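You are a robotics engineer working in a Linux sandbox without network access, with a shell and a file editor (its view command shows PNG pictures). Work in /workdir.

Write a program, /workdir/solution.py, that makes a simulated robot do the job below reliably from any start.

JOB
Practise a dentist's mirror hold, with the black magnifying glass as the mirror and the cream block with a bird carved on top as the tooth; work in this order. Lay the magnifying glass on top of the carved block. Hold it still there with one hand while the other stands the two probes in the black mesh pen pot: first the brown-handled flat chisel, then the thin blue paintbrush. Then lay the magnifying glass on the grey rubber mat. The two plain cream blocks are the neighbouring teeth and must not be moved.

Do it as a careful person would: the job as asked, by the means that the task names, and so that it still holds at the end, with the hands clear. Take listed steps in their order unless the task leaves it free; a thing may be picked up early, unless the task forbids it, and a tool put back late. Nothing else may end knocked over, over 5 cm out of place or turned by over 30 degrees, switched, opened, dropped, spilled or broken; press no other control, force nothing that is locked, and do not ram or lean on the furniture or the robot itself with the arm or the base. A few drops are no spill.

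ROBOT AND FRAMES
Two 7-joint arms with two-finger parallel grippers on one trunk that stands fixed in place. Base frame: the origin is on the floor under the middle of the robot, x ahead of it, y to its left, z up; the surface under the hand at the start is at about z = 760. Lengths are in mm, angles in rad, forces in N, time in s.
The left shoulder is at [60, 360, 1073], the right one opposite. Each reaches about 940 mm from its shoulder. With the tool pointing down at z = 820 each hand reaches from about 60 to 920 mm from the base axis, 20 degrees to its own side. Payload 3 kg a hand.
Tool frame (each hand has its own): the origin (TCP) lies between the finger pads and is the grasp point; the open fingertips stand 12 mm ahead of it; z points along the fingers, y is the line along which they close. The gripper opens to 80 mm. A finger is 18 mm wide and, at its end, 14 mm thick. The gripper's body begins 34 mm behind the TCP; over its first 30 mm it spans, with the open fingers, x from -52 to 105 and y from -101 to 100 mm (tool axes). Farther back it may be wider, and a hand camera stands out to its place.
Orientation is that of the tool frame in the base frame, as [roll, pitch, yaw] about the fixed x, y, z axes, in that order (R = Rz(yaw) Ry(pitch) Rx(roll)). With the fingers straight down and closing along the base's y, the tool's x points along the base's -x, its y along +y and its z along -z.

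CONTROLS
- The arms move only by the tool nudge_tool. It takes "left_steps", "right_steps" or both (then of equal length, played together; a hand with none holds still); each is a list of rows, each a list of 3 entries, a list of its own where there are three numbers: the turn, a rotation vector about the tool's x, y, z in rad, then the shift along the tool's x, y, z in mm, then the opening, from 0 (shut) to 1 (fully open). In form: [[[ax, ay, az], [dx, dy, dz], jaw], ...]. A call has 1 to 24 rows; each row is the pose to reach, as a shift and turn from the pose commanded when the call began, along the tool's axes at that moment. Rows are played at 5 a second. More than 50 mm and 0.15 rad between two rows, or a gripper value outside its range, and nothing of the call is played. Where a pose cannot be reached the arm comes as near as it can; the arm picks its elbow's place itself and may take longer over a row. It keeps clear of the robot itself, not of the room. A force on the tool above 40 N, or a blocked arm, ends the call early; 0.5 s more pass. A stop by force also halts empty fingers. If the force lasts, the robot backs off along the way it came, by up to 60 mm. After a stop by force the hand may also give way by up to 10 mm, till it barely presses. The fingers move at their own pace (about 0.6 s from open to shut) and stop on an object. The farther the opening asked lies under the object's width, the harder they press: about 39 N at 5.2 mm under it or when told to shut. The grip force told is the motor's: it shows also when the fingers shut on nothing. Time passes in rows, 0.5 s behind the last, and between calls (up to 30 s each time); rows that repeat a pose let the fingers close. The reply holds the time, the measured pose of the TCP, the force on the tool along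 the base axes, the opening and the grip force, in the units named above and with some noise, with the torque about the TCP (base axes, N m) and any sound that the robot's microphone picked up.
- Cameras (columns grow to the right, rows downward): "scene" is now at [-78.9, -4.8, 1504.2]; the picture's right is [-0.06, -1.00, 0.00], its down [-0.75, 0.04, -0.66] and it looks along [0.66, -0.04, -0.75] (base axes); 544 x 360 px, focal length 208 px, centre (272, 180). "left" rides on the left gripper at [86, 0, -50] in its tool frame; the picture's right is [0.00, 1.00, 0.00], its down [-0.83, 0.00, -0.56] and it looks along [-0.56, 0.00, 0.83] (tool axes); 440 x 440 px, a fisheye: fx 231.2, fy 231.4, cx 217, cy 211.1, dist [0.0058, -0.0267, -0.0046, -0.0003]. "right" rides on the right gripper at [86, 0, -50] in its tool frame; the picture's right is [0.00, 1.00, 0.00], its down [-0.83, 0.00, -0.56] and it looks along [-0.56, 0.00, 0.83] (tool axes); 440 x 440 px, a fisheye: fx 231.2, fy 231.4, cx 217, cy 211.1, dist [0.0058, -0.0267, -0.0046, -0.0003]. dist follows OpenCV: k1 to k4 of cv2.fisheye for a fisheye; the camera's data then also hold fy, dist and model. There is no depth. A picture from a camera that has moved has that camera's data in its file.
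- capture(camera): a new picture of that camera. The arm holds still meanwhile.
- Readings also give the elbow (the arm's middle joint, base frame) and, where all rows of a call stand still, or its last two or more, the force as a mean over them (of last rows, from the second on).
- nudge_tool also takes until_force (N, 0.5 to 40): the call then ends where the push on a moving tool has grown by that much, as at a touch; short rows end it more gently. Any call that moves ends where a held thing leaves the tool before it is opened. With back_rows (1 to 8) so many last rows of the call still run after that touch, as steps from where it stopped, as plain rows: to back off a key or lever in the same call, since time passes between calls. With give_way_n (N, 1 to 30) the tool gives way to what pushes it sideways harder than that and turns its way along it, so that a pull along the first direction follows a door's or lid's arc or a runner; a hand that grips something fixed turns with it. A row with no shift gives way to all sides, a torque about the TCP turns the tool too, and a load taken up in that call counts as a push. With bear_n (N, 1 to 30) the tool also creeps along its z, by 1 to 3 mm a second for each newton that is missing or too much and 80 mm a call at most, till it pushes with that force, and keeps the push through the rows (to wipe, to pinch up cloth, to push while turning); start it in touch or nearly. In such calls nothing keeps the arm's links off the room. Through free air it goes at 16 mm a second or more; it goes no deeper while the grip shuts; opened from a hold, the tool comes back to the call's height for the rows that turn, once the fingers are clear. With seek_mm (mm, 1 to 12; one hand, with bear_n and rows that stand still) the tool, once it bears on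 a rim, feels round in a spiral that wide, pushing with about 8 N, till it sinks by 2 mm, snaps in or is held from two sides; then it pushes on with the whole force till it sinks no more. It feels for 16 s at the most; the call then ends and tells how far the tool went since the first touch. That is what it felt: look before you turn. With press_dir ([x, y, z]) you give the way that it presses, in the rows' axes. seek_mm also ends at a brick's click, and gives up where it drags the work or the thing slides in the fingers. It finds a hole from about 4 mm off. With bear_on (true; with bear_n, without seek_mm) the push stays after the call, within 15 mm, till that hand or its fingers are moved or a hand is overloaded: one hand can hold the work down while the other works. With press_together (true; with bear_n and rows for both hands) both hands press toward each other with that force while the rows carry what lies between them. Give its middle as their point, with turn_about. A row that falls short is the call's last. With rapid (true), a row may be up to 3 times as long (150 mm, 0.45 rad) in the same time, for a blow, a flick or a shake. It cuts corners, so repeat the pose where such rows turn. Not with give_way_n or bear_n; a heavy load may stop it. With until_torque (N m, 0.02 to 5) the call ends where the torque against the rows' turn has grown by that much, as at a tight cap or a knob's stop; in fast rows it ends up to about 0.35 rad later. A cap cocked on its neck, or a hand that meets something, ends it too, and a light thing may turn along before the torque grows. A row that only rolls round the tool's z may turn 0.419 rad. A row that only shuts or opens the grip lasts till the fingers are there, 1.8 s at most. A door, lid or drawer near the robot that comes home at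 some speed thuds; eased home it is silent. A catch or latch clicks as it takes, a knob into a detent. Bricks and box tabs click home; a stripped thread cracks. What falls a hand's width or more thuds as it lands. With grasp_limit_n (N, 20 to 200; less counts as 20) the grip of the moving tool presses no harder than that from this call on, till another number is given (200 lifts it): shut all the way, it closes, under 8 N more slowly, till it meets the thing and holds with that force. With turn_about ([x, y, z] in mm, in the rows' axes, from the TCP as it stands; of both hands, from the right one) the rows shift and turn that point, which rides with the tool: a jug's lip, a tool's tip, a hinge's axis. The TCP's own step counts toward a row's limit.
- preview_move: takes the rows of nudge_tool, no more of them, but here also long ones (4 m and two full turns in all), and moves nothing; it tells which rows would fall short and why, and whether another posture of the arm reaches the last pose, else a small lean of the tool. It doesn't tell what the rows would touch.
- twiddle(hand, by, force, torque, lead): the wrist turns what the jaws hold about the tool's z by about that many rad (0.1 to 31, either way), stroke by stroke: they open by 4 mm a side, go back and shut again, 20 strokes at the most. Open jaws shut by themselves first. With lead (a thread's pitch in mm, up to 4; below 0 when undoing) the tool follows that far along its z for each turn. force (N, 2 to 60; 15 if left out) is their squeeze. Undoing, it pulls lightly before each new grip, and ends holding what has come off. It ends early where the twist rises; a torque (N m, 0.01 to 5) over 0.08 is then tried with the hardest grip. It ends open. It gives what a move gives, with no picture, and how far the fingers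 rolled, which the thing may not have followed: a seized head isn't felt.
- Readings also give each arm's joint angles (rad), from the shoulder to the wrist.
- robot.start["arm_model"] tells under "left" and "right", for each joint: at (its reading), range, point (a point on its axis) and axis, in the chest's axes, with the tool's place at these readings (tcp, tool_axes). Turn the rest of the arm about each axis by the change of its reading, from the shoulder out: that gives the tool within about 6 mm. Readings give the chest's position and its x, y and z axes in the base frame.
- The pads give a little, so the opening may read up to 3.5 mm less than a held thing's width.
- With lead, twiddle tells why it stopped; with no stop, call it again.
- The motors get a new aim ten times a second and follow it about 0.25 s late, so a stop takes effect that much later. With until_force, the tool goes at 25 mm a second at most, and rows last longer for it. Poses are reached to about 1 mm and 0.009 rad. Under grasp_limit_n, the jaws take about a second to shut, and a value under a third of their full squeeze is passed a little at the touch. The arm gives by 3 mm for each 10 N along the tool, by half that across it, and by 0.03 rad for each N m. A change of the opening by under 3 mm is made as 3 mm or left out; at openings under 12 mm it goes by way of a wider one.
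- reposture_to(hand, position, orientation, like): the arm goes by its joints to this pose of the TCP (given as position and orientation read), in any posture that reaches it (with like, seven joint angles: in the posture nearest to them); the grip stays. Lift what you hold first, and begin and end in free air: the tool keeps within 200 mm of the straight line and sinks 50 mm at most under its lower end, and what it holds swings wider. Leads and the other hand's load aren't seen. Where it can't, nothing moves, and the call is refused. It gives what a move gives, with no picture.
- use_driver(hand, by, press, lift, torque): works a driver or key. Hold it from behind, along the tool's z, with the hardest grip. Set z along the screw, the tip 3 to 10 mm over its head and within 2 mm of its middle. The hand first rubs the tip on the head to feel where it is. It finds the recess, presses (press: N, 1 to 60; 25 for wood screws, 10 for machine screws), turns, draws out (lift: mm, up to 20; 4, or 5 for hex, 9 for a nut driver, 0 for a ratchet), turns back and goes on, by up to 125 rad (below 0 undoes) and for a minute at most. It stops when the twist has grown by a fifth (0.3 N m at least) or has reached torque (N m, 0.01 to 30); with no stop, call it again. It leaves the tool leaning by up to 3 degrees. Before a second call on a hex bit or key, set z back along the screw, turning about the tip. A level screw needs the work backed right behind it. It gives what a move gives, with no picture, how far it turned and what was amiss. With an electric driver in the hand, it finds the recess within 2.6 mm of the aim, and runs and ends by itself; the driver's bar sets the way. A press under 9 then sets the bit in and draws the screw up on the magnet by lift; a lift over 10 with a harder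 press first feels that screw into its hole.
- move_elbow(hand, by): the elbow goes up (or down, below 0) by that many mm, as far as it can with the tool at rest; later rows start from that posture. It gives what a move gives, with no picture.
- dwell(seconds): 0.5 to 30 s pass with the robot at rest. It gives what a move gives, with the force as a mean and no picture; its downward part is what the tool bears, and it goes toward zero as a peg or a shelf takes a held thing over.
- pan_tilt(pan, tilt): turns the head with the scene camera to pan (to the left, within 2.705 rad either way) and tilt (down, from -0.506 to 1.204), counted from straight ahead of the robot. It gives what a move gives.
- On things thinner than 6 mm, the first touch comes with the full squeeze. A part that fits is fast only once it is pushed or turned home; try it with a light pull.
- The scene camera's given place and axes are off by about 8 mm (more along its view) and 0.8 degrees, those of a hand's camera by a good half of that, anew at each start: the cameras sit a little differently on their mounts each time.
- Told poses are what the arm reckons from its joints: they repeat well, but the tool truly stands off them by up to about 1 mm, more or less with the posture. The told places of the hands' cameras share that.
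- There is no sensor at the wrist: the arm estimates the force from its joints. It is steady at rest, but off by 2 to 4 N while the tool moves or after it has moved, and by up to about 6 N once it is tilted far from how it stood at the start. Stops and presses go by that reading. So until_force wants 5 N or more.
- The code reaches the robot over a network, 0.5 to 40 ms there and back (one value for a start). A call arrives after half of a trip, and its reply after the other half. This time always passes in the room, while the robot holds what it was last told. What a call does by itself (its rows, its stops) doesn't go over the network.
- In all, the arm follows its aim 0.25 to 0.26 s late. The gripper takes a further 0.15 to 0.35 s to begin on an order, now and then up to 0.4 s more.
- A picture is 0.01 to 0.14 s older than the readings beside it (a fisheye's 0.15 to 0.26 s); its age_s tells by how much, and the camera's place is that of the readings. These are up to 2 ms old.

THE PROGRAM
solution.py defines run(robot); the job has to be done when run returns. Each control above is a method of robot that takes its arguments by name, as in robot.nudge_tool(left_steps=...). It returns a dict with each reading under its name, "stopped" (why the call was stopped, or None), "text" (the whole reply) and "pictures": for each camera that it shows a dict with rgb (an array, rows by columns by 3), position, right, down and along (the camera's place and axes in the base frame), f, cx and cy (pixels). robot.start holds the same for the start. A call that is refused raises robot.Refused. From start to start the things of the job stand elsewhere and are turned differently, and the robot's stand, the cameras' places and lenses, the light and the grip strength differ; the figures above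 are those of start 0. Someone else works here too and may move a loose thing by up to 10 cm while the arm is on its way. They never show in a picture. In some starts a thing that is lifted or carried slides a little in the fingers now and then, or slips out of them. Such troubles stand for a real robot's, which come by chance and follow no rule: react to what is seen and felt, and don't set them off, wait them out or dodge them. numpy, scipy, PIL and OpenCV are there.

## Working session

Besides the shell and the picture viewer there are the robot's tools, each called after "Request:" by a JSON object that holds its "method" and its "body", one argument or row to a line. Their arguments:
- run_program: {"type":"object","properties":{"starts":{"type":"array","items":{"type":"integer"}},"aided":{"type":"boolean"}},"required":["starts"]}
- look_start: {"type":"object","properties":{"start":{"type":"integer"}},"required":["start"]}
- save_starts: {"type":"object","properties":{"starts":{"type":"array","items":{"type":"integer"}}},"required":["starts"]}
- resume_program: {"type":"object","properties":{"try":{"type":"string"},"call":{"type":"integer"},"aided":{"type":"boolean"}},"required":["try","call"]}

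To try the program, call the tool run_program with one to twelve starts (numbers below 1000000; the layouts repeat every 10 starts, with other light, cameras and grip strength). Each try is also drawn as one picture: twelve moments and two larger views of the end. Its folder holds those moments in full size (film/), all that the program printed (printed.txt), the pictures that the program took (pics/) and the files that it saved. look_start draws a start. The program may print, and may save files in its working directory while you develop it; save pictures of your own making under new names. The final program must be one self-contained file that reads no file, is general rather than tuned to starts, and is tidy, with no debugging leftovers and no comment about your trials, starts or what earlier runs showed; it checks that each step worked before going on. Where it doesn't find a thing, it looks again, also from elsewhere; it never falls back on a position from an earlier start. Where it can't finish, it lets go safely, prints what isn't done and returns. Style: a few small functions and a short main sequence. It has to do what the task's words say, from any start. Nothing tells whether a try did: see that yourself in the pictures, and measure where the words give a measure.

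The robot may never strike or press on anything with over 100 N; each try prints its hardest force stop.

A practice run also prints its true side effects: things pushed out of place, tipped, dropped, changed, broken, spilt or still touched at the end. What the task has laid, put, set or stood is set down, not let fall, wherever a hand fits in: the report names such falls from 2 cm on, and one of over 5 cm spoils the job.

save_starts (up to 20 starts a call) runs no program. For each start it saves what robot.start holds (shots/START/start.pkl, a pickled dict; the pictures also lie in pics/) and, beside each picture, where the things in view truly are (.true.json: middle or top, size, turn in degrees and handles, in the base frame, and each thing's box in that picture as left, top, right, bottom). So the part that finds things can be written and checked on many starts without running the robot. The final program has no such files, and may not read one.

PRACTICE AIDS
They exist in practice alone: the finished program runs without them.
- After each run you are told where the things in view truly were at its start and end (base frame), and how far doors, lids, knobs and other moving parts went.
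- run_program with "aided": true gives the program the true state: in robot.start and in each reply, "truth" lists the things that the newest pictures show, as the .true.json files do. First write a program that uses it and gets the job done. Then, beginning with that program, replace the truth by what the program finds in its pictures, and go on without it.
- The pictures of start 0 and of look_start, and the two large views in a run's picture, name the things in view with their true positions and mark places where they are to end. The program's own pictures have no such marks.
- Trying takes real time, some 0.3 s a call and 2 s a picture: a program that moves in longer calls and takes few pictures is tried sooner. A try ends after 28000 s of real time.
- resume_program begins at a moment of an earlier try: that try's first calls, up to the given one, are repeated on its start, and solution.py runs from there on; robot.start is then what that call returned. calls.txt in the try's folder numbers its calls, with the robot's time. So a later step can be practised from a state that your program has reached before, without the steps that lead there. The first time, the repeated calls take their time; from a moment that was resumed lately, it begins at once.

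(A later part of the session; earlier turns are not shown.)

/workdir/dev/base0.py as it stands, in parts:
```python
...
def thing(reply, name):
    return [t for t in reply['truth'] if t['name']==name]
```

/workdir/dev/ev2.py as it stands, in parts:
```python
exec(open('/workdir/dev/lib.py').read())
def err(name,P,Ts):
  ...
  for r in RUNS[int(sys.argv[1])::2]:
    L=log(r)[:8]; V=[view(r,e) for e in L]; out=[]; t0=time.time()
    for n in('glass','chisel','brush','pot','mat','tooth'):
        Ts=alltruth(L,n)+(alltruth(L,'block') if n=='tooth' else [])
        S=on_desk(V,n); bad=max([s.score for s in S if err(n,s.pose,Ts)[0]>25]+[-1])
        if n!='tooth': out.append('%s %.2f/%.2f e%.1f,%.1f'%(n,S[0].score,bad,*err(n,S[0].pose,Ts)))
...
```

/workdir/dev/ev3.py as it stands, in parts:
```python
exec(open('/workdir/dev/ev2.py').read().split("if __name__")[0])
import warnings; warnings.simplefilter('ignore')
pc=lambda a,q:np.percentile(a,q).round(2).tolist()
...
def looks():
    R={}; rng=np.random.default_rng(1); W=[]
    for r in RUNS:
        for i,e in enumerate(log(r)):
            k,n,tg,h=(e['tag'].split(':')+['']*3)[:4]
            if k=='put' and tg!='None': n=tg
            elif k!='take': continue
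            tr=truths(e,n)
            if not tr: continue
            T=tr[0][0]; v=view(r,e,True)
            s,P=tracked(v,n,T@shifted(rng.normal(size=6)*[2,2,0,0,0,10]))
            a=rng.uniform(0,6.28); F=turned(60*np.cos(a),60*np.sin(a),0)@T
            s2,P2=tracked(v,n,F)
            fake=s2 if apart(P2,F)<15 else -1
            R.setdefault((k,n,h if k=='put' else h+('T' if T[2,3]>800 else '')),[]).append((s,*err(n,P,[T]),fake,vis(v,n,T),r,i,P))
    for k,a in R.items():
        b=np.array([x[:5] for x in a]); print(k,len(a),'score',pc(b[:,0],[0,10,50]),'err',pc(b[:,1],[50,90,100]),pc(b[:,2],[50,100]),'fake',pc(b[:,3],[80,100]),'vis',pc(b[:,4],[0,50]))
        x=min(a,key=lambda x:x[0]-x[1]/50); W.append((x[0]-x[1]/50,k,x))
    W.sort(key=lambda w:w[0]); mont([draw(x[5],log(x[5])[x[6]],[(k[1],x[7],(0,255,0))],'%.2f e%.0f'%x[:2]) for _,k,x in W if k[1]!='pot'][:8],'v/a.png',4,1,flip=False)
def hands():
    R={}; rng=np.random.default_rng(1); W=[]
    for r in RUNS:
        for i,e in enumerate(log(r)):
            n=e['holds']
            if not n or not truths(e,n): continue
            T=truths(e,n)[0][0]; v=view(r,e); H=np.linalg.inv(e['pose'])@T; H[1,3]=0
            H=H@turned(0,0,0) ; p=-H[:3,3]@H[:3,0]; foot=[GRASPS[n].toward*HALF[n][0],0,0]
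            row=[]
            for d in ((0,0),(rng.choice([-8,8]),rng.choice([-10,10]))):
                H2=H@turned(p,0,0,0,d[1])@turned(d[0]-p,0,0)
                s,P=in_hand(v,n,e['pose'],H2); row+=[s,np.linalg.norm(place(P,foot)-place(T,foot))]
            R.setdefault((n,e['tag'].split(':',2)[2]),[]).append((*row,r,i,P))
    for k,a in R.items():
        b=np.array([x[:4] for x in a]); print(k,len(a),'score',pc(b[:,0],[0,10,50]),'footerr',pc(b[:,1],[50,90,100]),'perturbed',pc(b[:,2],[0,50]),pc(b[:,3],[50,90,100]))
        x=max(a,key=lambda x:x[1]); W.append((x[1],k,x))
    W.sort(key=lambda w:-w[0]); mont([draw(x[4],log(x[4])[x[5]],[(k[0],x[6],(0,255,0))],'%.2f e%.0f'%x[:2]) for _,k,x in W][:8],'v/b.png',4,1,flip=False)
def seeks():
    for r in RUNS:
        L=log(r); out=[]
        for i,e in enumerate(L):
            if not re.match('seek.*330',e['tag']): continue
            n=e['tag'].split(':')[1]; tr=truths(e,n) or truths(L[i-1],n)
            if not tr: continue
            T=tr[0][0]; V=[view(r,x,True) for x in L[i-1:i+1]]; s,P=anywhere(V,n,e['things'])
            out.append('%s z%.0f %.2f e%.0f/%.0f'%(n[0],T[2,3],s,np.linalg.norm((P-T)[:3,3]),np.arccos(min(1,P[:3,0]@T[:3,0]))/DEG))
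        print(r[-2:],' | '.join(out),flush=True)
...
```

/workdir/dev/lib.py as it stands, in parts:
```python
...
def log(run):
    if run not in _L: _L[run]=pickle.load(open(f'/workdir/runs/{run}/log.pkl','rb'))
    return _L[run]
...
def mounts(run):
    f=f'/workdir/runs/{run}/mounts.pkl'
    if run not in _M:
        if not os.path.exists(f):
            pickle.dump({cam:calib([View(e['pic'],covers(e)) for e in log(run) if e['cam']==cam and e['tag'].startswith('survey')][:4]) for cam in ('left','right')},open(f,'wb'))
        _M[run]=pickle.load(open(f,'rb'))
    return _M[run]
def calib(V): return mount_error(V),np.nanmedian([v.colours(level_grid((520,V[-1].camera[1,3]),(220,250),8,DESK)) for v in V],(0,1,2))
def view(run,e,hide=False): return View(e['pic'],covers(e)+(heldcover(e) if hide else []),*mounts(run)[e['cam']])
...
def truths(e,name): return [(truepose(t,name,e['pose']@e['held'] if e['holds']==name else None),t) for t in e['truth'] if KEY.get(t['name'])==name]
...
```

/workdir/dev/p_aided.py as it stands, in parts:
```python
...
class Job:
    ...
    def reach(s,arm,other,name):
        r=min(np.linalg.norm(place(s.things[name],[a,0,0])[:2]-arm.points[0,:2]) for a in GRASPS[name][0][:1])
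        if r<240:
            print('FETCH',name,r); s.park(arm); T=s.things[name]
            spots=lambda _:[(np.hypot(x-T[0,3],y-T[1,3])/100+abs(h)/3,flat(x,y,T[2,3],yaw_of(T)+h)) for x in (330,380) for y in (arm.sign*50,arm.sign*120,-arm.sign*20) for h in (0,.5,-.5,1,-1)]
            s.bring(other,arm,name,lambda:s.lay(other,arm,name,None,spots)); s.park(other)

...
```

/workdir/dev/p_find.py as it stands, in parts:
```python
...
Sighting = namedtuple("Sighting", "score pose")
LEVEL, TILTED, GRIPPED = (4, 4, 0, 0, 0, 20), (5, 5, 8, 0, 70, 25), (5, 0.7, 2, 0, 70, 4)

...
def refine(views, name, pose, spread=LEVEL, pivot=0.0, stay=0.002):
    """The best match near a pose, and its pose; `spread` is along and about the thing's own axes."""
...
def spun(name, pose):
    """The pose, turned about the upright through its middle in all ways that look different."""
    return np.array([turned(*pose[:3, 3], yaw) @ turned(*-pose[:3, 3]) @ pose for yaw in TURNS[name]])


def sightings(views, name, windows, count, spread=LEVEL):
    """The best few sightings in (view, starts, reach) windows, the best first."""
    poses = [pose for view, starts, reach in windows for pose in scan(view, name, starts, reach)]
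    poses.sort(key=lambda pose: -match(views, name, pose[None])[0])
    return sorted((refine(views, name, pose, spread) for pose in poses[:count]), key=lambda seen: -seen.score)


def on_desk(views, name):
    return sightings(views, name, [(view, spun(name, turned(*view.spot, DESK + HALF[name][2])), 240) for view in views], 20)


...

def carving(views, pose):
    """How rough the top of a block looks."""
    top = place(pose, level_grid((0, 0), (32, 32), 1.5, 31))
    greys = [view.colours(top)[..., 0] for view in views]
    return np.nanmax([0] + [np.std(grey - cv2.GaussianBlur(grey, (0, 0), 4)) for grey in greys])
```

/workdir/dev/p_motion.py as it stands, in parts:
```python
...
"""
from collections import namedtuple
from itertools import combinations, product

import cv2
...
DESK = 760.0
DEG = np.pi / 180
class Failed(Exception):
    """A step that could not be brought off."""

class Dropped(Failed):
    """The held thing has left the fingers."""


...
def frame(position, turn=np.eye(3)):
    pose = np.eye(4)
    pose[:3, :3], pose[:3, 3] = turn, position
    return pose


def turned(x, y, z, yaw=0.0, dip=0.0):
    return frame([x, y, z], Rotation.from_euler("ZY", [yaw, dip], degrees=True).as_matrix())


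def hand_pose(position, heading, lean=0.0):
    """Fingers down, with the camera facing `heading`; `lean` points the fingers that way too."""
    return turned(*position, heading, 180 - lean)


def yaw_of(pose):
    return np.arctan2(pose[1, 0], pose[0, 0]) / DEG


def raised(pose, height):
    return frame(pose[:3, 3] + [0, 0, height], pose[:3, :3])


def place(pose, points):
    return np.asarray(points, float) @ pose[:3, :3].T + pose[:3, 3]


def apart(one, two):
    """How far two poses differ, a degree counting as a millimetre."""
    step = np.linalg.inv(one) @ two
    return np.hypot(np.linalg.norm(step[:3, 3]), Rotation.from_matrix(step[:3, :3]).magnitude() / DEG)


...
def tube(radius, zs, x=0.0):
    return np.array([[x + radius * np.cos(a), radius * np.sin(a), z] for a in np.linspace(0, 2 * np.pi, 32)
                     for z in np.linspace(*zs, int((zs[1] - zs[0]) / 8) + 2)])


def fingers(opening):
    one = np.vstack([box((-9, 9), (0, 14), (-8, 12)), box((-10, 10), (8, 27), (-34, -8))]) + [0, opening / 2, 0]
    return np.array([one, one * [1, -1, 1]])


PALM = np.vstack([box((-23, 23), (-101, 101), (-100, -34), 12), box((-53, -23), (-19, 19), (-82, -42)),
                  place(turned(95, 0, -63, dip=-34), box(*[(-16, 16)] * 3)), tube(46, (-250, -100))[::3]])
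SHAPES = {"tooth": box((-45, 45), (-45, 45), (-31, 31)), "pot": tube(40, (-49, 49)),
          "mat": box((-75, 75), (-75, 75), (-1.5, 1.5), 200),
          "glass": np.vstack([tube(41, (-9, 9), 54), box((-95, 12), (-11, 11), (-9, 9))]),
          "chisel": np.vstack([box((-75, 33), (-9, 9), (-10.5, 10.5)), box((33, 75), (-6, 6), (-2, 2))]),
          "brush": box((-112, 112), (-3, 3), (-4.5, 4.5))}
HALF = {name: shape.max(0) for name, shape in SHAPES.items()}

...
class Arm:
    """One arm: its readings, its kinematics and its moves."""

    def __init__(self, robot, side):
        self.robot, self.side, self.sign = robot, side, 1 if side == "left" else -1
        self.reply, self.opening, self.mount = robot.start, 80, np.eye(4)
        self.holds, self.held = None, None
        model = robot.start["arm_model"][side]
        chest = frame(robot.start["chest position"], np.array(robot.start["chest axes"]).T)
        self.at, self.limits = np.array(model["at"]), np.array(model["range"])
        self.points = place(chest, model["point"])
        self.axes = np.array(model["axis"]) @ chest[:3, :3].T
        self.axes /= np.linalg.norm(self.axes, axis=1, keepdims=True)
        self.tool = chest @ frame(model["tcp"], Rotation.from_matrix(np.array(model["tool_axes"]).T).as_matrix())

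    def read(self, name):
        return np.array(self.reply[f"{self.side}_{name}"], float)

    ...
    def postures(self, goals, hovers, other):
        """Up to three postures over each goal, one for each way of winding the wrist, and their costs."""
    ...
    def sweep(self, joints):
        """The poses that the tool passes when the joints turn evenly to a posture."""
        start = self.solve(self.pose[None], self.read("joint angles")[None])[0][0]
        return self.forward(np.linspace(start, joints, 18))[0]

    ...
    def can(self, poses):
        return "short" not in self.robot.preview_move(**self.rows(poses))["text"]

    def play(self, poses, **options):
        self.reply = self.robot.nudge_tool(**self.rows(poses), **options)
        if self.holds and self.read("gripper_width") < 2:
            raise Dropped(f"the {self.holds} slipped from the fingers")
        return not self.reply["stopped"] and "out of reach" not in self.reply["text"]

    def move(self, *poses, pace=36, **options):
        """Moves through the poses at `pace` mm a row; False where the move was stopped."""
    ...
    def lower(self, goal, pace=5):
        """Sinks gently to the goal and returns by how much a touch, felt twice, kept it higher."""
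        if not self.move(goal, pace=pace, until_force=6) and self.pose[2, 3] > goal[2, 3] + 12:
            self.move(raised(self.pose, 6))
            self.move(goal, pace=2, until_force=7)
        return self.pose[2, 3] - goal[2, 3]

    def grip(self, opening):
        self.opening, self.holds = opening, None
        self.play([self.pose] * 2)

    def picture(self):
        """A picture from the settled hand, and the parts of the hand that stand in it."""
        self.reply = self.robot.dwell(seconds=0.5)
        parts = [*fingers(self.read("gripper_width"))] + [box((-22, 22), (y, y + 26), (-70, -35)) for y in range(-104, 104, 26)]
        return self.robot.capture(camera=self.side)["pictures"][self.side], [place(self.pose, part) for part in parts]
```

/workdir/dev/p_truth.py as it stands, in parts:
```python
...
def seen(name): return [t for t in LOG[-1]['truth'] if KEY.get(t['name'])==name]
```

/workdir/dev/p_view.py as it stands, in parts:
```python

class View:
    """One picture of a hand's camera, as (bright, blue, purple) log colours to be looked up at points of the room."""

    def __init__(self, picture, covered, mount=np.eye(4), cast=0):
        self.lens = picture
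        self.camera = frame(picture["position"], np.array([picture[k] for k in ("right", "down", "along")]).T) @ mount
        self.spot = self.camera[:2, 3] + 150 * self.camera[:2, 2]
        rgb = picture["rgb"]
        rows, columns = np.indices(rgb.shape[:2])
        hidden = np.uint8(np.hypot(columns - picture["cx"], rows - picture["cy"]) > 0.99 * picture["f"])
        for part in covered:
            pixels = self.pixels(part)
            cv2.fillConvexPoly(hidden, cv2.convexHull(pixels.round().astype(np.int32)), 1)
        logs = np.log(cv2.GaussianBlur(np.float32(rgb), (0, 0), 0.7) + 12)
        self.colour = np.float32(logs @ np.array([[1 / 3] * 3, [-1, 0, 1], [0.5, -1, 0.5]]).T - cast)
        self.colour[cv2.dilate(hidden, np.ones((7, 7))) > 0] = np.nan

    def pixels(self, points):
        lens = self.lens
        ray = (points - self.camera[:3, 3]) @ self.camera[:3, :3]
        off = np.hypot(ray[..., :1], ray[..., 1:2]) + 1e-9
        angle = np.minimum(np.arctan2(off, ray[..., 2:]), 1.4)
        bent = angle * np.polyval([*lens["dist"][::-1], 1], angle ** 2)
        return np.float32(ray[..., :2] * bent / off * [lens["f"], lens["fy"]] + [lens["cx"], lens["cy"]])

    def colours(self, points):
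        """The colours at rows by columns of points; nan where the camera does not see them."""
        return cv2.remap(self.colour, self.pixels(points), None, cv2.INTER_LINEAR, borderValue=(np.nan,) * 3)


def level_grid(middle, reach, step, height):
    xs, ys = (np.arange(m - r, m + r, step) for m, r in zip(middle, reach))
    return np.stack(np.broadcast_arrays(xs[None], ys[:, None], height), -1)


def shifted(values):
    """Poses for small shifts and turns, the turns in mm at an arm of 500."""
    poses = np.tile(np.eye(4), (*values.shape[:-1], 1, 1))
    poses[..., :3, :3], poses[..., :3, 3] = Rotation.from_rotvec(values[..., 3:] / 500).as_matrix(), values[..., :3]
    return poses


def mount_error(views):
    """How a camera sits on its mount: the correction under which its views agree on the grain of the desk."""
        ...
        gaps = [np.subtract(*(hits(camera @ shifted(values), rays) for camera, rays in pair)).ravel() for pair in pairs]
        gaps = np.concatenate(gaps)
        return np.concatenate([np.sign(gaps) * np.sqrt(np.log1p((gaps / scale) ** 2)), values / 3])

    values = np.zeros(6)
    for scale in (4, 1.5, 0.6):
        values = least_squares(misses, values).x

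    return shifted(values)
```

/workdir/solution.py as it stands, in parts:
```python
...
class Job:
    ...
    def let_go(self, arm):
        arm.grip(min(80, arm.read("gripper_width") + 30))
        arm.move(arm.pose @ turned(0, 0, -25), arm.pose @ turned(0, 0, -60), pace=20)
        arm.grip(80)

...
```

View /workdir/v/a.png

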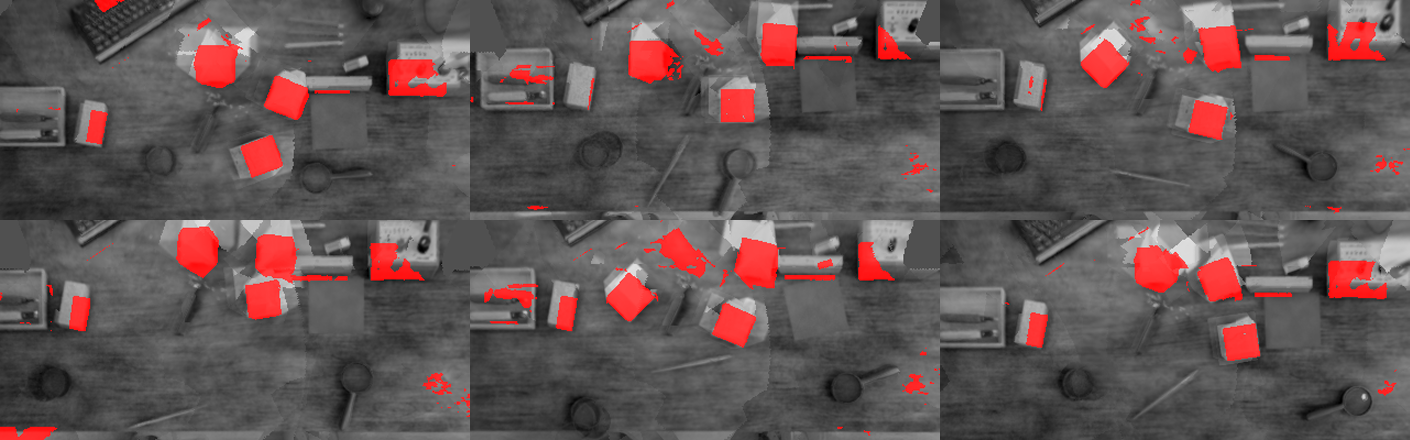

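```bash
cd /workdir && python - <<'E'
s=open('dev/p_view.py').read()
a=s.index('class View'); b=s.index('    def pixels')
s=s[:a]+'''# Pictures

class View:
    """One picture of a hand's camera, as (bright, blue, purple) log colours to be looked up at points of the room."""

    def __init__(self, picture, covers, mount=np.eye(4), cast=0):
        self.lens = picture
        self.camera = frame(picture["position"], np.array([picture[k] for k in ("right", "down", "along")]).T) @ mount
        self.spot = self.camera[:2, 3] + 150 * self.camera[:2, 2]
        logs = np.log(cv2.GaussianBlur(np.float32(picture["rgb"]), (0, 0), 0.7) + 12)
        self.colour = np.float32(logs @ np.array([[1 / 3] * 3, [-1, 0, 1], [0.5, -1, 0.5]]).T - cast)
        rows, columns = np.indices(logs.shape[:2])
        self.colour[np.hypot(columns - picture["cx"], rows - picture["cy"]) > 0.975 * picture["f"]] = np.nan
        self.hide(covers)

    def hide(self, covers):
        hidden = np.zeros(self.colour.shape[:2], np.uint8)
        for points in covers:
            cv2.fillConvexPoly(hidden, cv2.convexHull(self.pixels(points).round().astype(np.int32)), 1)
        self.colour[cv2.dilate(hidden, np.ones((7, 7))) > 0] = np.nan

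'''+s[b:]
s=s.replace('''
    return shifted(values)
''','''    return shifted(values)


def desk_colour(views):
    grid = level_grid((520, views[-1].camera[1, 3]), (220, 250), 8, DESK)
    return np.nanmedian([view.colours(grid) for view in views], (0, 1, 2))


def bystanders(views):
    """Points at the height of the palm that every view shows bright, so that something may stand there."""
    grid = level_grid((560, 0), (340, 640), 8, DESK + 55)
    greys = np.array([view.colours(grid)[..., 0] for view in views])
    return grid[((greys > 0.45).sum(0) > 1) & ~(greys < 0.45).any(0)]
''')
open('dev/p_view.py','w').write(s)

s=open('dev/p_find.py').read()
a=s.index('def on_desk'); 
s=s[:a]+'''def on_desk(views, name, count):
    windows = [(view, spun(name, turned(*view.spot, DESK + HALF[name][2])), 240) for view in views]
    return sightings(views, name, windows, count)


def carved(views, pose):
    """Whether the top of a block is rough."""
    tops = [view.colours(place(pose, level_grid((0, 0), (32, 32), 1.5, 31)))[..., 0] for view in views]
    roughness = [np.std(top - cv2.GaussianBlur(top, (0, 0), 4)) for top in tops if np.isfinite(top).all()]
    return bool(roughness) and np.median(roughness) > 0.022


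def standing(name, x, y, z, yaw, dip):
    """A probe with its foot on the floor of a pot whose middle is at x, y, z."""
    foot = FOOT[name]
    return turned(x, y, z - 46, yaw, foot * dip) @ turned(-foot * HALF[name][0], 0, 0)


def anywhere(views, name, things):
    """The likeliest sighting of a thing, on the desk, on the tooth, in the pot or aslant; nearness counts for it."""
    found = [refine(views, name, things[name])] + on_desk(views, name, 12)[:4]
    if name == "glass":
        starts = spun(name, raised(frame(things["tooth"][:3, 3]), 38.5))
        found += sightings(views, name, [(view, starts, 75) for view in views], 4)[:1]
    if name in FOOT:
        found += [Sighting(score - 0.1, pose) for score, pose in (refine(views, name, seen.pose, ASLANT) for seen in found)
                  if place(pose, SHAPES[name])[:, 2].min() > DESK - 8]
    if name in ("chisel", "brush"):
        starts = np.array([standing(name, *things["pot"][:3, 3], yaw, dip) for dip in range(80, 50, -5) for yaw in range(0, 360, 10)])
        score, pose = sightings(views, name, [(view, starts, 36) for view in views], 6, ASLANT)[0]
        found.append(Sighting(score + 0.1, pose))
    found = [Sighting(score + 0.15 * np.exp(-np.linalg.norm((pose - things[name])[:2, 3]) / 120), pose)
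             for score, pose in found if name != "tooth" or carved(views, pose)]
    return max(found + [Sighting(-1, things[name])], key=lambda seen: seen.score)


def tracked(view, name, pose):
    """Where one view shows a thing that was last seen at this pose."""
    near, far = refine([view], name, pose), sightings([view], name, [(view, spun(name, pose), 90)], 3)[0]
    return far if far.score > near.score + 0.15 else near


def in_hand(view, name, tool, held):
    """How a thing sits between the fingers, which let it slide and pivot; as before unless the view clearly differs."""
    same = refine([view], name, tool @ held, SNUG)
    slid = refine([view], name, tool @ held, LOOSE, -held[:3, 3] @ held[:3, 0], 0.01)
    return np.linalg.inv(tool) @ slid.pose if slid.score > max(same.score + 0.04, 0.3) else held
'''
s=s.replace("LEVEL, TILTED, GRIPPED = (4, 4, 0, 0, 0, 20), (5, 5, 8, 0, 70, 25), (5, 0.7, 2, 0, 70, 4)","LEVEL, ASLANT = (4, 4, 0, 0, 0, 20), (5, 5, 8, 0, 70, 25)\nSNUG, LOOSE = (0.7, 0.7, 0.7, 0, 4, 4), (3, 0.7, 0.7, 0, 80, 4)\nSURE = 0.47")
open('dev/p_find.py','w').write(s)
s=open('dev/p_motion.py').read()
s=s.replace('''HALF = {name''','''FOOT = {"glass": 1, "chisel": 1, "brush": -1}
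HALF = {name''')
open('dev/p_motion.py','w').write(s)
s=open('dev/lib.py').read()
s=s.replace("np.nanmedian([v.colours(level_grid((520,V[-1].camera[1,3]),(220,250),8,DESK)) for v in V],(0,1,2))","desk_colour(V)").replace("startswith('survey')][:4])","startswith('survey')])")
open('dev/lib.py','w').write(s)
s=open('dev/ev2.py').read()
s=s.replace("on_desk(V,n)","on_desk(V,n,20)").replace("c%.3f","c%d").replace("carving(","carved(").replace("L=log(r)[:8]","L=[e for e in log(r) if e['tag'].startswith('survey')]")
open('dev/ev2.py','w').write(s)
s=open('dev/ev3.py').read()
s=s.replace('''            s2,P2=tracked(v,n,F)
            fake=s2 if apart(P2,F)<15 else -1
''','''            fake=refine([v],n,F).score
            if k=='put' or h=='0': s,P=refine([v],n,T)
''').replace("pc(b[:,3],[80,100]),'vis'","pc(b[:,3],[20,50,80,100]),'vis'")
s=s.replace("s,P=in_hand(v,n,e['pose'],H2); row+=[s,","P=e['pose']@in_hand(v,n,e['pose'],H2); s=apart(P,e['pose']@H2); row+=[s,").replace("(rng.choice([-8,8]),rng.choice([-10,10]))","(rng.choice([-3,3]),-FOOT[n]*12)").replace("'score',pc(b[:,0],[0,10,50]),'footerr'","'change',pc(b[:,0],[50,80,100]),'footerr'").replace(",pc(b[:,2],[0,50]),pc(b[:,3],[50,90,100]))",",pc(b[:,3],[50,90,100]))")
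s=s.replace("if not n or not truths(e,n): continue","if not n or not truths(e,n) or re.search('None|seek|:-',e['tag']): continue")
s=s.replace("            out.append('%s z%.0f %.2f e%.0f/%.0f'%","""            if n in('chisel','brush') and abs(T[2,0])>.5 and n=='chisel': out.append('(no brush: %.2f %.0f)'%(lambda x:(x[0],x[1][2,3]))(anywhere(V,'brush',{**e['things'],'brush':e['things']['pot']})))
            out.append('%s z%.0f %.2f e%.0f/%.0f'%""")
s=s.replace("L=log(r); out=[]\n","L=log(r); out=['(no chisel: %.2f %.0f)'%(lambda x:(x[0],x[1][2,3]))(anywhere([view(r,L[k]) for k in (1,3)],'chisel',{**L[8]['things'],'chisel':L[8]['things']['pot']}))]\n")
open('dev/ev3.py','w').write(s)
E
export OMP_NUM_THREADS=1; python dev/ev3.py looks hands > /tmp/t1 2>&1 & python dev/ev3.py seeks > /tmp/t2 2>&1; wait; cat /tmp/t1 | sed 's/ err .* fake/ fake/; s/ vis.*//' ; cat /tmp/t2 | cut -c1-260
```

```text
('take', 'brush', '40') 13 score [0.78, 0.78, 0.79] fake [-0.76, -0.71, -0.48, -0.05]
('take', 'brush', '6') 13 score [0.7, 0.72, 0.78] fake [-0.67, -0.55, -0.46, 0.18]
('take', 'brush', '0') 13 score [0.52, 0.61, 0.74] fake [-0.67, -0.55, 0.19, 0.36]
('take', 'glass', '40') 12 score [0.49, 0.57, 0.62] fake [-0.55, -0.3, -0.23, -0.16]
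('take', 'glass', '6') 12 score [0.42, 0.48, 0.59] fake [-0.37, -0.3, -0.14, -0.03]
('take', 'glass', '0') 11 score [0.37, 0.43, 0.52] fake [-0.37, -0.08, 0.06, 0.14]
('put', 'tooth', '30') 10 score [0.0, 0.0, 0.26] fake [-0.34, -0.2, 0.15, 0.2]
('put', 'tooth', '8') 10 score [0.0, 0.0, 0.19] fake [-0.46, -0.36, -0.14, 0.23]
('put', 'tooth', '-5') 10 score [0.06, 0.07, 0.19] fake [-0.39, -0.32, -0.17, -0.12]
('take', 'glass', '40T') 19 score [0.34, 0.4, 0.48] fake [-0.4, -0.23, -0.15, 0.14]
('take', 'glass', '6T') 19 score [0.31, 0.38, 0.47] fake [-0.4, -0.31, -0.2, 0.06]
('take', 'glass', '0T') 19 score [0.21, 0.23, 0.38] fake [-0.11, -0.04, 0.02, 0.24]
('take', 'chisel', '40') 10 score [0.51, 0.52, 0.57] fake [-0.36, -0.3, -0.27, -0.17]
('take', 'chisel', '6') 10 score [0.42, 0.47, 0.57] fake [-0.4, -0.27, -0.16, 0.07]
('take', 'chisel', '0') 10 score [0.34, 0.39, 0.48] fake [-0.19, -0.04, 0.08, 0.18]
('put', 'pot', '110') 20 score [0.0, 0.0, 0.31] fake [0.0, 0.0, 0.06, 0.16]
('put', 'pot', '60') 19 score [-0.0, 0.21, 0.4] fake [-0.02, 0.0, 0.14, 0.25]
('put', 'pot', '10') 19 score [0.15, 0.3, 0.39] fake [0.01, 0.14, 0.23, 0.33]
('put', 'pot', '-6') 19 score [0.34, 0.34, 0.42] fake [-0.1, 0.09, 0.16, 0.34]
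('put', 'mat', '30') 9 score [0.57, 0.65, 0.71] fake [-0.33, -0.24, -0.14, 0.17]
('put', 'mat', '8') 9 score [0.69, 0.71, 0.73] fake [-0.11, 0.09, 0.29, 0.43]
('put', 'mat', '-5') 9 score [0.7, 0.7, 0.72] fake [-0.11, 0.1, 0.26, 0.53]
('glass', 'tooth:') 10 change [0.0, 3.7, 6.0] footerr [0.55, 9.75, 9.92] perturbed [9.45, 41.04, 59.14]
('glass', 'tooth:30') 10 change [0.0, 0.62, 6.72] footerr [0.23, 4.52, 10.94] perturbed [20.92, 41.64, 42.05]
('glass', 'tooth:8') 10 change [0.0, 1.36, 7.56] footerr [0.32, 11.65, 12.58] perturbed [20.91, 35.51, 35.63]
('chisel', 'pot:') 10 change [0.0, 0.72, 5.07] footerr [0.45, 5.34, 7.03] perturbed [5.01, 8.84, 27.13]
('chisel', 'pot:110') 10 change [0.0, 0.0, 0.0] footerr [0.25, 0.95, 1.55] perturbed [26.86, 27.87, 35.76]
('chisel', 'pot:60') 10 change [0.0, 0.0, 0.0] footerr [0.42, 0.9, 1.75] perturbed [26.54, 27.09, 27.58]
('chisel', 'pot:10') 10 change [0.0, 0.0, 0.0] footerr [0.4, 0.74, 0.96] perturbed [26.53, 26.96, 27.52]
('brush', 'pot:') 11 change [0.0, 0.0, 0.0] footerr [0.19, 0.45, 0.7] perturbed [3.16, 11.74, 13.15]
('brush', 'pot:110') 10 change [0.0, 5.05, 15.71] footerr [0.47, 14.72, 34.11] perturbed [7.1, 20.11, 31.75]
('brush', 'pot:60') 9 change [0.0, 2.32, 6.68] footerr [0.37, 12.4, 14.21] perturbed [4.95, 7.77, 14.64]
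('brush', 'pot:10') 9 change [0.0, 2.02, 6.72] footerr [0.47, 11.44, 14.14] perturbed [2.78, 11.25, 14.4]
('glass', 'mat:') 9 change [0.0, 0.0, 0.0] footerr [0.33, 0.68, 1.11] perturbed [20.45, 20.72, 21.05]
('glass', 'mat:30') 9 change [0.0, 0.0, 5.86] footerr [0.29, 2.37, 9.46] perturbed [20.05, 21.28, 21.29]
('glass', 'mat:8') 9 change [0.0, 0.0, 0.0] footerr [0.5, 0.58, 0.65] perturbed [20.86, 23.08, 30.6]
10 (no chisel: 0.35 822) | b z765 1.02 e1/0 | g z829 0.90 e3/1 | (no brush: 0.87 764) | c z837 0.65 e5/4 | b z857 1.04 e5/1 | g z772 0.68 e4/0
11 (no chisel: 0.27 827) | g z769 0.90 e3/0 | g z829 0.84 e2/1 | (no brush: 0.62 777) | c z836 0.58 e12/2 | b z857 1.02 e6/1 | g z772 0.65 e6/0
12 (no chisel: 0.20 770) | g z829 0.82 e1/1 | (no brush: -0.02 875) | c z837 0.56 e6/0 | b z765 1.02 e1/2 | b z765 1.03 e1/2 | p z809 0.65 e1/103
13 (no chisel: 0.45 822) | g z829 1.01 e2/1 | (no brush: 0.86 764) | c z828 0.73 e5/3 | b z858 0.97 e2/1 | g z772 0.85 e1/2
14 (no chisel: 0.24 770) | g z829 0.93 e2/1 | (no brush: -0.04 868) | c z837 0.70 e6/1 | b z857 1.10 e6/2 | g z772 0.54 e16/19
15 (no chisel: 0.24 770) | g z769 0.97 e1/1 | g z829 0.91 e3/1 | (no brush: -0.05 868) | c z828 0.67 e8/2 | b z859 0.97 e5/0 | g z772 0.54 e9/9
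16 (no chisel: 0.22 770) | g z829 0.92 e3/1 | (no brush: 0.85 764) | c z828 0.69 e5/4 | b z859 0.99 e8/2 | g z772 0.74 e5/1
17 (no chisel: 0.41 812) | g z829 0.85 e4/2 | (no brush: 0.85 764) | c z828 0.71 e5/5 | b z858 0.95 e5/0 | g z772 0.67 e6/0
18 (no chisel: 0.33 770) | g z829 0.87 e1/1 | (no brush: 0.06 764) | c z828 0.65 e3/3 | b z859 0.86 e3/4 | g z772 0.69 e3/2
19 (no chisel: 0.27 770) | g z829 0.85 e1/1 | (no brush: -0.06 873) | c z837 0.59 e3/3 | b z857 1.05 e2/2 | g z772 0.65 e3/2
```

```bash
cd /workdir && cp dev/p_job.py dev/old_job.py && python - <<'E'
s=open('dev/p_find.py').read()
s=s.replace("SURE = 0.47","SURE = 0.5").replace("spun(name, pose), 90)]","spun(name, pose), 105)]")
s=s.replace('''    return np.linalg.inv(tool) @ slid.pose if slid.score > max(same.score + 0.04, 0.3) else held''','''    clear = slid.score > max(same.score + (0.14 if name == "glass" else 0.05), 0.2)
    return np.linalg.inv(tool) @ slid.pose if clear else held''')
open('dev/p_find.py','w').write(s)
s=open('dev/p_motion.py').read()
s=s.replace('''    def __init__(self, robot, side):''','''    def __init__(self, robot, side, readings):''')
s=s.replace('''        self.reply, self.opening, self.mount = robot.start, 80, np.eye(4)
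''','''        self.reply, self.opening, self.mount, self.cast = readings, 80, np.eye(4), 0
''')
s=s.replace("self.reply = self.robot.nudge_tool(**self.rows(poses), **options)","self.reply.update(self.robot.nudge_tool(**self.rows(poses), **options))")
s=s.replace("self.reply = self.robot.dwell(seconds=0.5)","self.reply.update(self.robot.dwell(seconds=0.5))")
open('dev/p_motion.py','w').write(s)
E
cat > dev/p_job.py <<'E'


# The job

Grasp = namedtuple("Grasp", "places leans skews camera opening")
GRASPS = {"glass": Grasp((-3, -12), (10, 0, 20, -10, -20, -28), (0, -12, 12), (0, 2), 46),
          "hold": Grasp((-66, -56), (10, 20, 0, -10), (0,), (0, 3), 54),
          "chisel": Grasp((-52, -60, -46), (25, 33, 41, 15, 5), (0, -12, 12, -24, 24), (4, 0), 50),
          "brush": Grasp((46, 33, 18), (25, 33, 15, 5, -5), (0, -12, 12, -24, 24), (4, 0), 40)}
LOOKOUTS = (((430, 170, 310), -63, -11), ((650, 190, 300), -25, -18), ((560, 250, 240), 0, -40),
            ((440, 400, 320), 46, -29), ((470, 380, 340), 0, -14))


def lookout(arm, index):
    (x, y, height), heading, lean = LOOKOUTS[index]
    return hand_pose((x, arm.sign * y, DESK + height), arm.sign * heading, lean)


def grasps(pose, name, style):
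    """(cost, tool pose, where the fingers will turn the thing to) for the ways of gripping a lying thing."""
    options = []
    for along, side, lean, skew in product(style.places, (1, -1), style.leans, style.skews):
        tool = hand_pose(place(pose, [along, 0, 0]), yaw_of(pose) + skew + 90 - 90 * side * FOOT[name], side * lean)
        underside = tool[2, 3] - HALF[name][2]
        tips = DESK + 0.7 if underside < DESK + 1 else underside + 2.5
        cost = abs(along - style.places[0]) / 12 + ((lean - style.leans[0]) / 15) ** 2 + (skew / 16) ** 2
        options.append((cost + style.camera[side < 0], raised(tool, tips - place(tool, fingers(0)[0])[:, 2].min()),
                        turned(along, 0, 0, skew) @ turned(-along, 0, 0)))
    return options


def berths(name, target, pose):
    """(cost, pose) for the ways in which a thing may come to rest on or in its target, or else on the desk."""
    x, y, z = pose[:3, 3]
    if target == "tooth":
        return [(abs(yaw - 90) / 25, turned(x, y, z + 38.5, yaw) @ turned(-27, 0, 0)) for yaw in range(30, 151, 15)]
    if target == "mat":
        return [(3 - 3 * np.cos((yaw + 40) * DEG), turned(x, y, z + 10.5, yaw) @ turned(-9, 0, 0))
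                for yaw in yaw_of(pose) + 45 + 90 * np.arange(4)]
    if target == "pot":
        feet = [(0, 0)] if name == "chisel" else tube(20, (0, 0))[:62:8, :2]
        return [(cost, standing(name, x + dx, y + dy, z, yaw, dip))
                for (dx, dy), yaw, (cost, dip) in product(feet, range(0, 360, 20), ((0, 78), (1.5, 86)))]
    return [(np.hypot(ahead - x, side - y) / 100 + abs(turn) / 100, turned(ahead, side, DESK + HALF[name][2], yaw_of(pose) + turn))
            for ahead, side, turn in product((360, 410), (-120, -50, 20, 50, 120), range(-60, 61, 30))]


class Job:
    """What is known about the desk, and the steps that are carried out on it."""

    def __init__(self, robot):
        readings = dict(robot.start)
        self.left, self.right = Arm(robot, "left", readings), Arm(robot, "right", readings)
        self.things, self.neighbours, self.bystanders = {}, [], np.empty((0, 3))
        self.random = np.random.default_rng(0)

    def other(self, arm):
        return self.right if arm is self.left else self.left

    def obstacles(self, *but):
        shapes = [place(pose, SHAPES[name]) for name, pose in self.things.items() if name not in but]
        return np.vstack([np.empty((0, 3))] + shapes + [place(pose, SHAPES["tooth"]) for pose in self.neighbours])

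    def plan(self, arm, options, skip, onto=None, opening=80, vary=0.0):
        """The cheapest option whose pose is clear of everything and within reach, and the way to a place over it."""
        body, tree, doubtful = arm.body(opening), cKDTree(self.obstacles(skip)), cKDTree(self.bystanders)
        everything = cKDTree(np.vstack([self.obstacles(skip, onto), place(self.other(arm).pose, PALM)]))

        def nearest(tree, points, limit=30):
            return min(tree.query(points, distance_upper_bound=limit)[0].min(), limit)

        def aloft(pose):
            pose = raised(pose, max(0, DESK + 105 - place(pose, body)[:, 2].min()))
            while nearest(tree, place(pose, body), 40) < 40:
                pose = raised(pose, 12)
            return pose

        def hover(pose):
            out = pose[:2, 3] - arm.points[0, :2]
            return aloft(turned(*out * 0.7 * max(0, 320 / np.linalg.norm(out) - 1), 0) @ pose)

        def risk(pose):
            points = np.vstack([place(raised(pose, height), body) for height in (0, 40, 80)])
            gap = min(nearest(everything, points), place(pose, PALM)[:, 2].min() - DESK + 8)
            return ((30 - gap) / 8) ** 2 + ((30 - nearest(doubtful, place(pose, PALM))) / 16) ** 2 if gap > 6 else np.inf

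        costs = [option[0] + risk(option[1]) for option in options] + self.random.uniform(0, vary, len(options))
        best = [k for k in np.argsort(costs)[:120] if np.isfinite(costs[k])]
        if best:
            hovers = np.array([hover(options[k][1]) for k in best])
            joints, totals = arm.postures(np.array([options[k][1] for k in best]), hovers, self.other(arm))
            totals += np.repeat(costs[best], 3)
            for n in [n for n in np.argsort(totals)[:24] if np.isfinite(totals[n])]:
                option = options[best[n // 3]]
                route = [aloft(pose) for pose in arm.sweep(joints[n])] + [hovers[n // 3]]
                if arm.can(route + [raised(option[1], 35), option[1]]):
                    return option, route
        raise Unreachable(f"the {arm.side} hand finds no clear pose within its reach")

    def go(self, arm, options, skip, **wishes):
        """Travels to a place over the best option; None if the arm was stopped on its way."""
        option, route = self.plan(arm, options, skip, **wishes)
        return option if arm.move(*route) else None

    def park(self, arm):
        with suppress(Unreachable):
            self.go(arm, [(0, lookout(arm, -1))], arm.holds)

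    def view(self, arm):
        """A new view from the hand, with what it holds measured and then left out."""
        view = View(*arm.picture(), arm.mount, arm.cast)
        if arm.holds:
            arm.held, shape = in_hand(view, arm.holds, arm.pose, arm.held), SHAPES[arm.holds]
            view.hide(np.array_split(place(arm.pose @ arm.held, shape[np.argsort(shape[:, 0])]), 3))
        return view

    def survey(self):
        """Looks the desk over with both hands, which also shows how their cameras sit, and finds the things."""
        views = []
        for arm in (self.left, self.right):
            pictures = []
            for index in range(len(LOOKOUTS)):
                arm.move(lookout(arm, index), pace=45)
                pictures.append(arm.picture())
            raw = [View(*picture) for picture in pictures]
            arm.mount, arm.cast = mount_error(raw), desk_colour(raw)
            views += [View(*picture, arm.mount, arm.cast) for picture in pictures]
        found = {name: on_desk(views, name, 40 if name == "tooth" else 20) for name in SHAPES}
        self.neighbours = [pose for score, pose in found["tooth"] if score > SURE and not carved(views, pose)]
        self.bystanders = bystanders(views)
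        found["tooth"].sort(key=lambda seen: seen.score < SURE or not carved(views, seen.pose))
        self.things = {name: seen[0].pose for name, seen in found.items()}
        for name, (score, pose) in ((name, seen[0]) for name, seen in found.items()):
            if score < SURE or name == "tooth" and not carved(views, pose):
                arm = self.left if pose[1, 3] > 0 else self.right
                self.seek(arm, name)
                self.park(arm)

    def seek(self, arm, name):
        """Finds a thing from above, looking first where it is expected and then farther afield."""
        spot, views = self.things[name][:2, 3], []
        spots = sorted(product((400, 620), arm.sign * np.array([-120, 130, 400])), key=lambda p: np.hypot(*p - spot))
        for attempt in range(12):
            wish, options = (20, 130)[attempt % 2], []
            for heading, back, height in product(range(0, 360, 30), (20, 130, 220), (240, 320)):
                eye = place(turned(*spot, DESK + height, heading), [-back, 0, 0])
                options.append((abs(back - wish) / 25 + height / 50,
                                hand_pose(eye, heading, np.arctan2(back, height) / DEG - 28) @ turned(-86, 0, 50)))
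            with suppress(Unreachable):
                self.go(arm, options, arm.holds, vary=attempt / 2)
            views = views[-1:] + [self.view(arm)]
            if attempt:
                score, pose = anywhere(views, name, self.things)
                near = np.hypot(*pose[:2, 3] - spot) < 130
                if score > SURE and near:
                    pot = tracked(views[-1], "pot", self.things["pot"])
                    self.things.update({"pot": pot.pose} if pot.score > SURE else {}, **{name: pose})
                    return
                spot = pose[:2, 3] if score > SURE - 0.1 and not near else np.array(spots[(attempt - 1) % len(spots)])
        raise Failed(f"the {name} is not to be found")

    def take(self, arm, name, style, vary):
        """Grips a thing, looking again on the way down; False if it was not where it had been seen."""
        seen = self.things[name]
        under = "tooth" if seen[2, 3] > DESK + 60 else "mat"
        option = self.go(arm, grasps(seen, name, style), name, onto=under, opening=style.opening, vary=vary)
        if not option:
            return False
        grasp = np.linalg.inv(seen) @ option[1]
        for height in (40, 6):
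            score, pose = tracked(self.view(arm), name, self.things[name])
            if score < 0.22:
                return False
            self.things[name], goal = pose, raised(pose @ grasp, height)
            arm.opening = style.opening if height < 40 else 80
            if apart(pose, seen) > 15 or not (arm.move(goal) if height == 40 else arm.lower(goal) < 4):
                return False
        if refine([self.view(arm)], name, pose).score < 0.1 or arm.lower(pose @ grasp, 1.5) > 4:
            return False
        arm.grip(0)
        if not HALF[name][2] < arm.read("gripper_width") < 3.2 * HALF[name][2]:
            arm.grip(style.opening)
            return False
        arm.holds, arm.held = name, np.linalg.inv(arm.pose) @ pose @ option[2]
        arm.held[1, 3] = 0
        return True

    def put(self, arm, target, vary):
        """Sets the held thing down on its target and lets go; False if either has shifted or something is in the way."""
        name, held = arm.holds, arm.held
        options = [(cost, pose @ np.linalg.inv(held), pose) for cost, pose in berths(name, target, self.things[target or name])]
        option = self.go(arm, options, name, opening=GRASPS[name].opening, vary=vary, onto=target != "pot" and target)
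        if not option:
            return False
        for height in (110, 60, 10) if target == "pot" else (30, 8):
            view = self.view(arm)
            if apart(arm.held, held) > 15 or target and refine([view], target, self.things[target]).score < -0.12:
                return False
            goal = option[2] @ np.linalg.inv(arm.held)
            if arm.lower(raised(goal, height)) > 2:
                break
        else:
            arm.lower(raised(goal, -7), 1.5)
        if arm.pose[2, 3] > goal[2, 3] + (25 if target == "pot" else 10):
            return False
        self.things[name] = arm.pose @ arm.held
        arm.let_go()
        return True

    def pick(self, arm, name, style, vary):
        """Grips a thing, or else backs off, finds it anew and returns False."""
        if self.take(arm, name, style, vary):
            return True
        arm.move(raised(arm.pose, 40))
        arm.grip(80)
        self.seek(arm, name)
        return False

    def carry(self, arm, target):
        arm.move(raised(arm.pose, 30), raised(arm.pose, 60), pace=20)
        self.view(arm)
        for attempt in range(6):
            if self.put(arm, target, attempt):
                return
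            arm.move(raised(arm.pose, 30))
            if target:
                self.seek(arm, target)
        raise Failed(f"the {arm.holds} could not be set down")

    def bring(self, arm, name, target):
        """Brings a thing to its target, or to a free place, and does so again until it is seen to rest there."""
        for attempt in range(14):
            if target and self.rests(name, target):
                return
            if not self.pick(arm, name, GRASPS[name], attempt / 3):
                continue
            try:
                self.carry(arm, target)
                if not target:
                    return self.seek(arm, name)
            except Dropped:
                self.things[name] = turned(*(arm.pose @ arm.held)[:2, 3], DESK + HALF[name][2])
                arm.grip(80)
            self.seek(arm, name)
        raise Failed(f"the {name} does not come to rest where it should")

    def rests(self, name, target):
        pose = np.linalg.inv(self.things[target]) @ self.things[name]
        if target == "pot":
            return abs(pose[2, 0]) > 0.6 and np.hypot(*place(pose, [FOOT[name] * HALF[name][0], 0, 0])[:2]) < 50
        x, y, z = place(pose, [15, 0, 0])
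        return max(abs(x), abs(y)) < {"tooth": 30, "mat": 40}[target] and z > HALF[target][2] and abs(pose[2, 0]) < 0.2

    def gather(self):
        """Where the hand that is to handle a thing cannot grip it, has the other lay it nearer the middle."""
        for arm, name in ((self.left, "brush"), (self.left, "chisel"), (self.right, "glass")):
            try:
                self.plan(arm, grasps(self.things[name], name, GRASPS[name]), name, opening=GRASPS[name].opening)
            except Unreachable:
                self.bring(self.other(arm), name, None)
                self.park(self.other(arm))

    def hold(self):
        """Lays the glass on the tooth and takes it by the end of its handle, which leaves the left hand room."""
        for attempt in range(6):
            self.bring(self.right, "glass", "tooth")
            if self.pick(self.right, "glass", GRASPS["hold"], attempt / 3):
                return
        raise Failed("the glass could not be held on the tooth")

    def stand(self, name):
        self.bring(self.left, name, "pot")
        if self.right.read("gripper_width") < HALF["glass"][2]:
            raise Failed("the right hand has lost hold of the glass")

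    def finish(self):
        self.park(self.left)
        self.right.let_go()
        self.bring(self.right, "glass", "mat")
        self.park(self.right)

    def give_up(self):
        """Sets down whatever is still held and takes the hands away."""
        for arm in (self.left, self.right):
            with suppress(Failed, arm.robot.Refused):
                if arm.holds and apart(arm.pose @ arm.held, self.things[arm.holds]) > 15:
                    self.put(arm, None, 0)
            with suppress(Failed, arm.robot.Refused):
                if arm.holds and apart(arm.pose @ arm.held, self.things[arm.holds]) > 15:
                    arm.lower(raised(arm.pose, DESK - place(arm.pose, arm.body(0))[:, 2].min()))
            with suppress(Failed, arm.robot.Refused):
                arm.let_go()
                self.park(arm)


def run(robot):
    job = Job(robot)
    steps = [("find the things", job.survey),
             ("get them within reach", job.gather),
             ("lay the magnifying glass on the carved block and hold it", job.hold),
             ("stand the chisel in the pot", lambda: job.stand("chisel")),
             ("stand the paintbrush in the pot", lambda: job.stand("brush")),
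             ("lay the magnifying glass on the mat", job.finish)]
    for index, (_, step) in enumerate(steps):
        try:
            step()
        except (Failed, robot.Refused) as trouble:
            print(f"Stopped, as {trouble}. Not done:", "; ".join(text for text, _ in steps[index:]))
            return job.give_up()
    print("The job is done.")
E
python - <<'E'
s=open('/workdir/dev/p_motion.py').read()
s=s.replace("from collections import namedtuple\n","from collections import namedtuple\nfrom contextlib import suppress\n")
s=s.replace('''class Dropped(Failed):''','''class Unreachable(Failed):
    """No pose for a step is both clear and within reach."""


class Dropped(Failed):''')
s=s.replace('''    def picture(self):''','''    def let_go(self):
        self.grip(min(80, self.read("gripper_width") + 30))
        self.move(self.pose @ turned(0, 0, -25), self.pose @ turned(0, 0, -60), pace=20)
        self.grip(80)

    def picture(self):''')
open('/workdir/dev/p_motion.py','w').write(s)
E
cat > dev/p_truth.py <<'E'

import pickle,sys,time
KEY={'magnifying glass':'glass','carved bird block':'tooth','flat chisel':'chisel','pen pot':'pot','art brush':'brush','rubber carving mat':'mat','plain basswood block':'block'}
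LOG=[]; STATE={}
def _err(name,P):
    for e in LOG[::-1][:10]:
        t=[t for t in e['truth'] if KEY.get(t['name'])==name]
        if t: return 'err %s yaw %.0f'%((P[:3,3]-t[0]['centre']).round(),(yaw_of(P)-t[0]['yaw']+(45 if name in('tooth','mat') else 180))%(90 if name in('tooth','mat') else 360)-(45 if name in('tooth','mat') else 180))
    return ''
_picture=Arm.picture
def picture(arm):
    class Spy:
        def __getattr__(s,k): return getattr(STATE['robot'],k)
        def capture(s,camera): STATE['r']=STATE['robot'].capture(camera=camera); return STATE['r']
    arm.robot=Spy(); pic,parts=_picture(arm); arm.robot=STATE['robot']; j=STATE['job']
    f=sys._getframe(1); st=[]
    while f:
        n=f.f_code.co_name; l=f.f_locals
        if n in('take','put','carry','seek','survey'):
            h={'seek':(250,330)[min(1,l.get('attempt',0))],'take':0 if 'pose' in l and arm.opening<80 else l.get('height','')}.get(n,l.get('height',''))
            st.append(n+':'+str(l.get('name',arm.holds))+':'+str(l.get('target',''))+':'+str(h))
        f=f.f_back
    LOG.append(dict(tag=st[0] if st else '',cam=arm.side,pic=pic,truth=STATE['r'].get('truth',[]),pose=arm.pose,width=float(arm.read('gripper_width')),holds=arm.holds,held=arm.held,things=dict(j.things),time=arm.reply['time']))
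    return pic,parts
Arm.picture=picture
_play=Arm.play
def play(arm,poses,**o):
    try: ok=_play(arm,poses,**o)
    except Dropped as e: print('   DROPPED',e,arm.reply['time'],arm.pose[:3,3].round()); raise
    if not ok:
        if 'as much as was asked' in str(arm.reply['stopped']): print('   touch %.1f above'%(arm.pose[2,3]-poses[-1][2,3]))
        else: print('   !! stop',arm.side,arm.reply['time'],str(arm.reply['stopped'])[:110],'reach' if 'out of reach' in arm.reply['text'] else '',arm.pose[:3,3].round())
    return ok
Arm.play=play
def traced(name):
    f=getattr(Job,name)
    def g(s,arm,*a,**k):
        n=arm.holds or a[0]; r=f(s,arm,*a,**k); n=a[0] if name!='put' else n
        print(name,arm.side,n,[x for x in a[:1] if name=='put'],r,'t',arm.reply['time'],'w',arm.read('gripper_width'),'#%d'%(len(LOG)-1),s.things[n][:3,3].round(),_err(n,s.things[n]) if name!='put' else ''); return r
    setattr(Job,name,g)
traced('take'); traced('put'); traced('seek')
_plan=Job.plan
def plan(s,arm,options,skip,onto=None,opening=80,vary=0.):
    o,route=_plan(s,arm,options,skip,onto,opening,vary)
    if len(o)>2: print('   plan cost %.1f gap %.1f by %.0f heading %.0f'%(o[0],cKDTree(s.obstacles(skip,onto)).query(place(o[1],arm.body(opening)))[0].min(),cKDTree(s.bystanders).query(place(o[1],PALM))[0].min(),yaw_of(o[1]@turned(0,0,0,0,180))))
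    return o,route
Job.plan=plan
def spy(name):
    f=globals()[name]
    def g(*a,**k):
        r=f(*a,**k)
        if name=='in_hand':
            if r is not a[3]: print('   slid',a[1],'#%d'%(len(LOG)-1),(np.linalg.inv(a[3])@r)[:3,3].round(1),round(apart(r,a[3]),1),_err(a[1],a[2]@r))
        elif name=='on_desk':
            if len(a[0])>3: print('   survey',a[1],'%.2f'%r[0].score,'next %.2f'%max([x.score for x in r if np.linalg.norm((x.pose-r[0].pose)[:2,3])>30]+[-1]),_err(a[1],r[0].pose))
        elif name=='anywhere' or a[1]!='pot': print('   '+name,a[1],'%.2f'%r.score,r.pose[:3,3].round(),_err(a[1],r.pose))
        return r
    globals()[name]=g
for n in('in_hand','anywhere','tracked','on_desk'): spy(n)
_init=Job.__init__
def init(s,robot): _init(s,robot); STATE.update(robot=robot,job=s)
Job.__init__=init
_run=run
def run(robot):
    try: _run(robot)
    finally:
        print('neighbours',{tuple((p[:2,3]/10).round()*10) for p in STATE['job'].neighbours},'cpu %.0f'%time.process_time())
        pickle.dump(LOG,open('log.pkl','wb')); print('.'*1500)
E
cat > mk.sh <<'E'
cd /workdir/dev; cat p_motion.py p_view.py p_find.py p_job.py $1 > ../solution.py; python -m pyflakes ../solution.py 2>/dev/null; python -c "import ast;ast.parse(open('../solution.py').read())"; wc ../solution.py
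E
sh mk.sh p_truth.py; rm -f runs/00[6-9]*/log.pkl runs/010*/log.pkl; df -h /workdir | tail -1
```

```text
  879  5439 45205 ../solution.py
/dev/vda        252G  2.2G   79G   3% /
```

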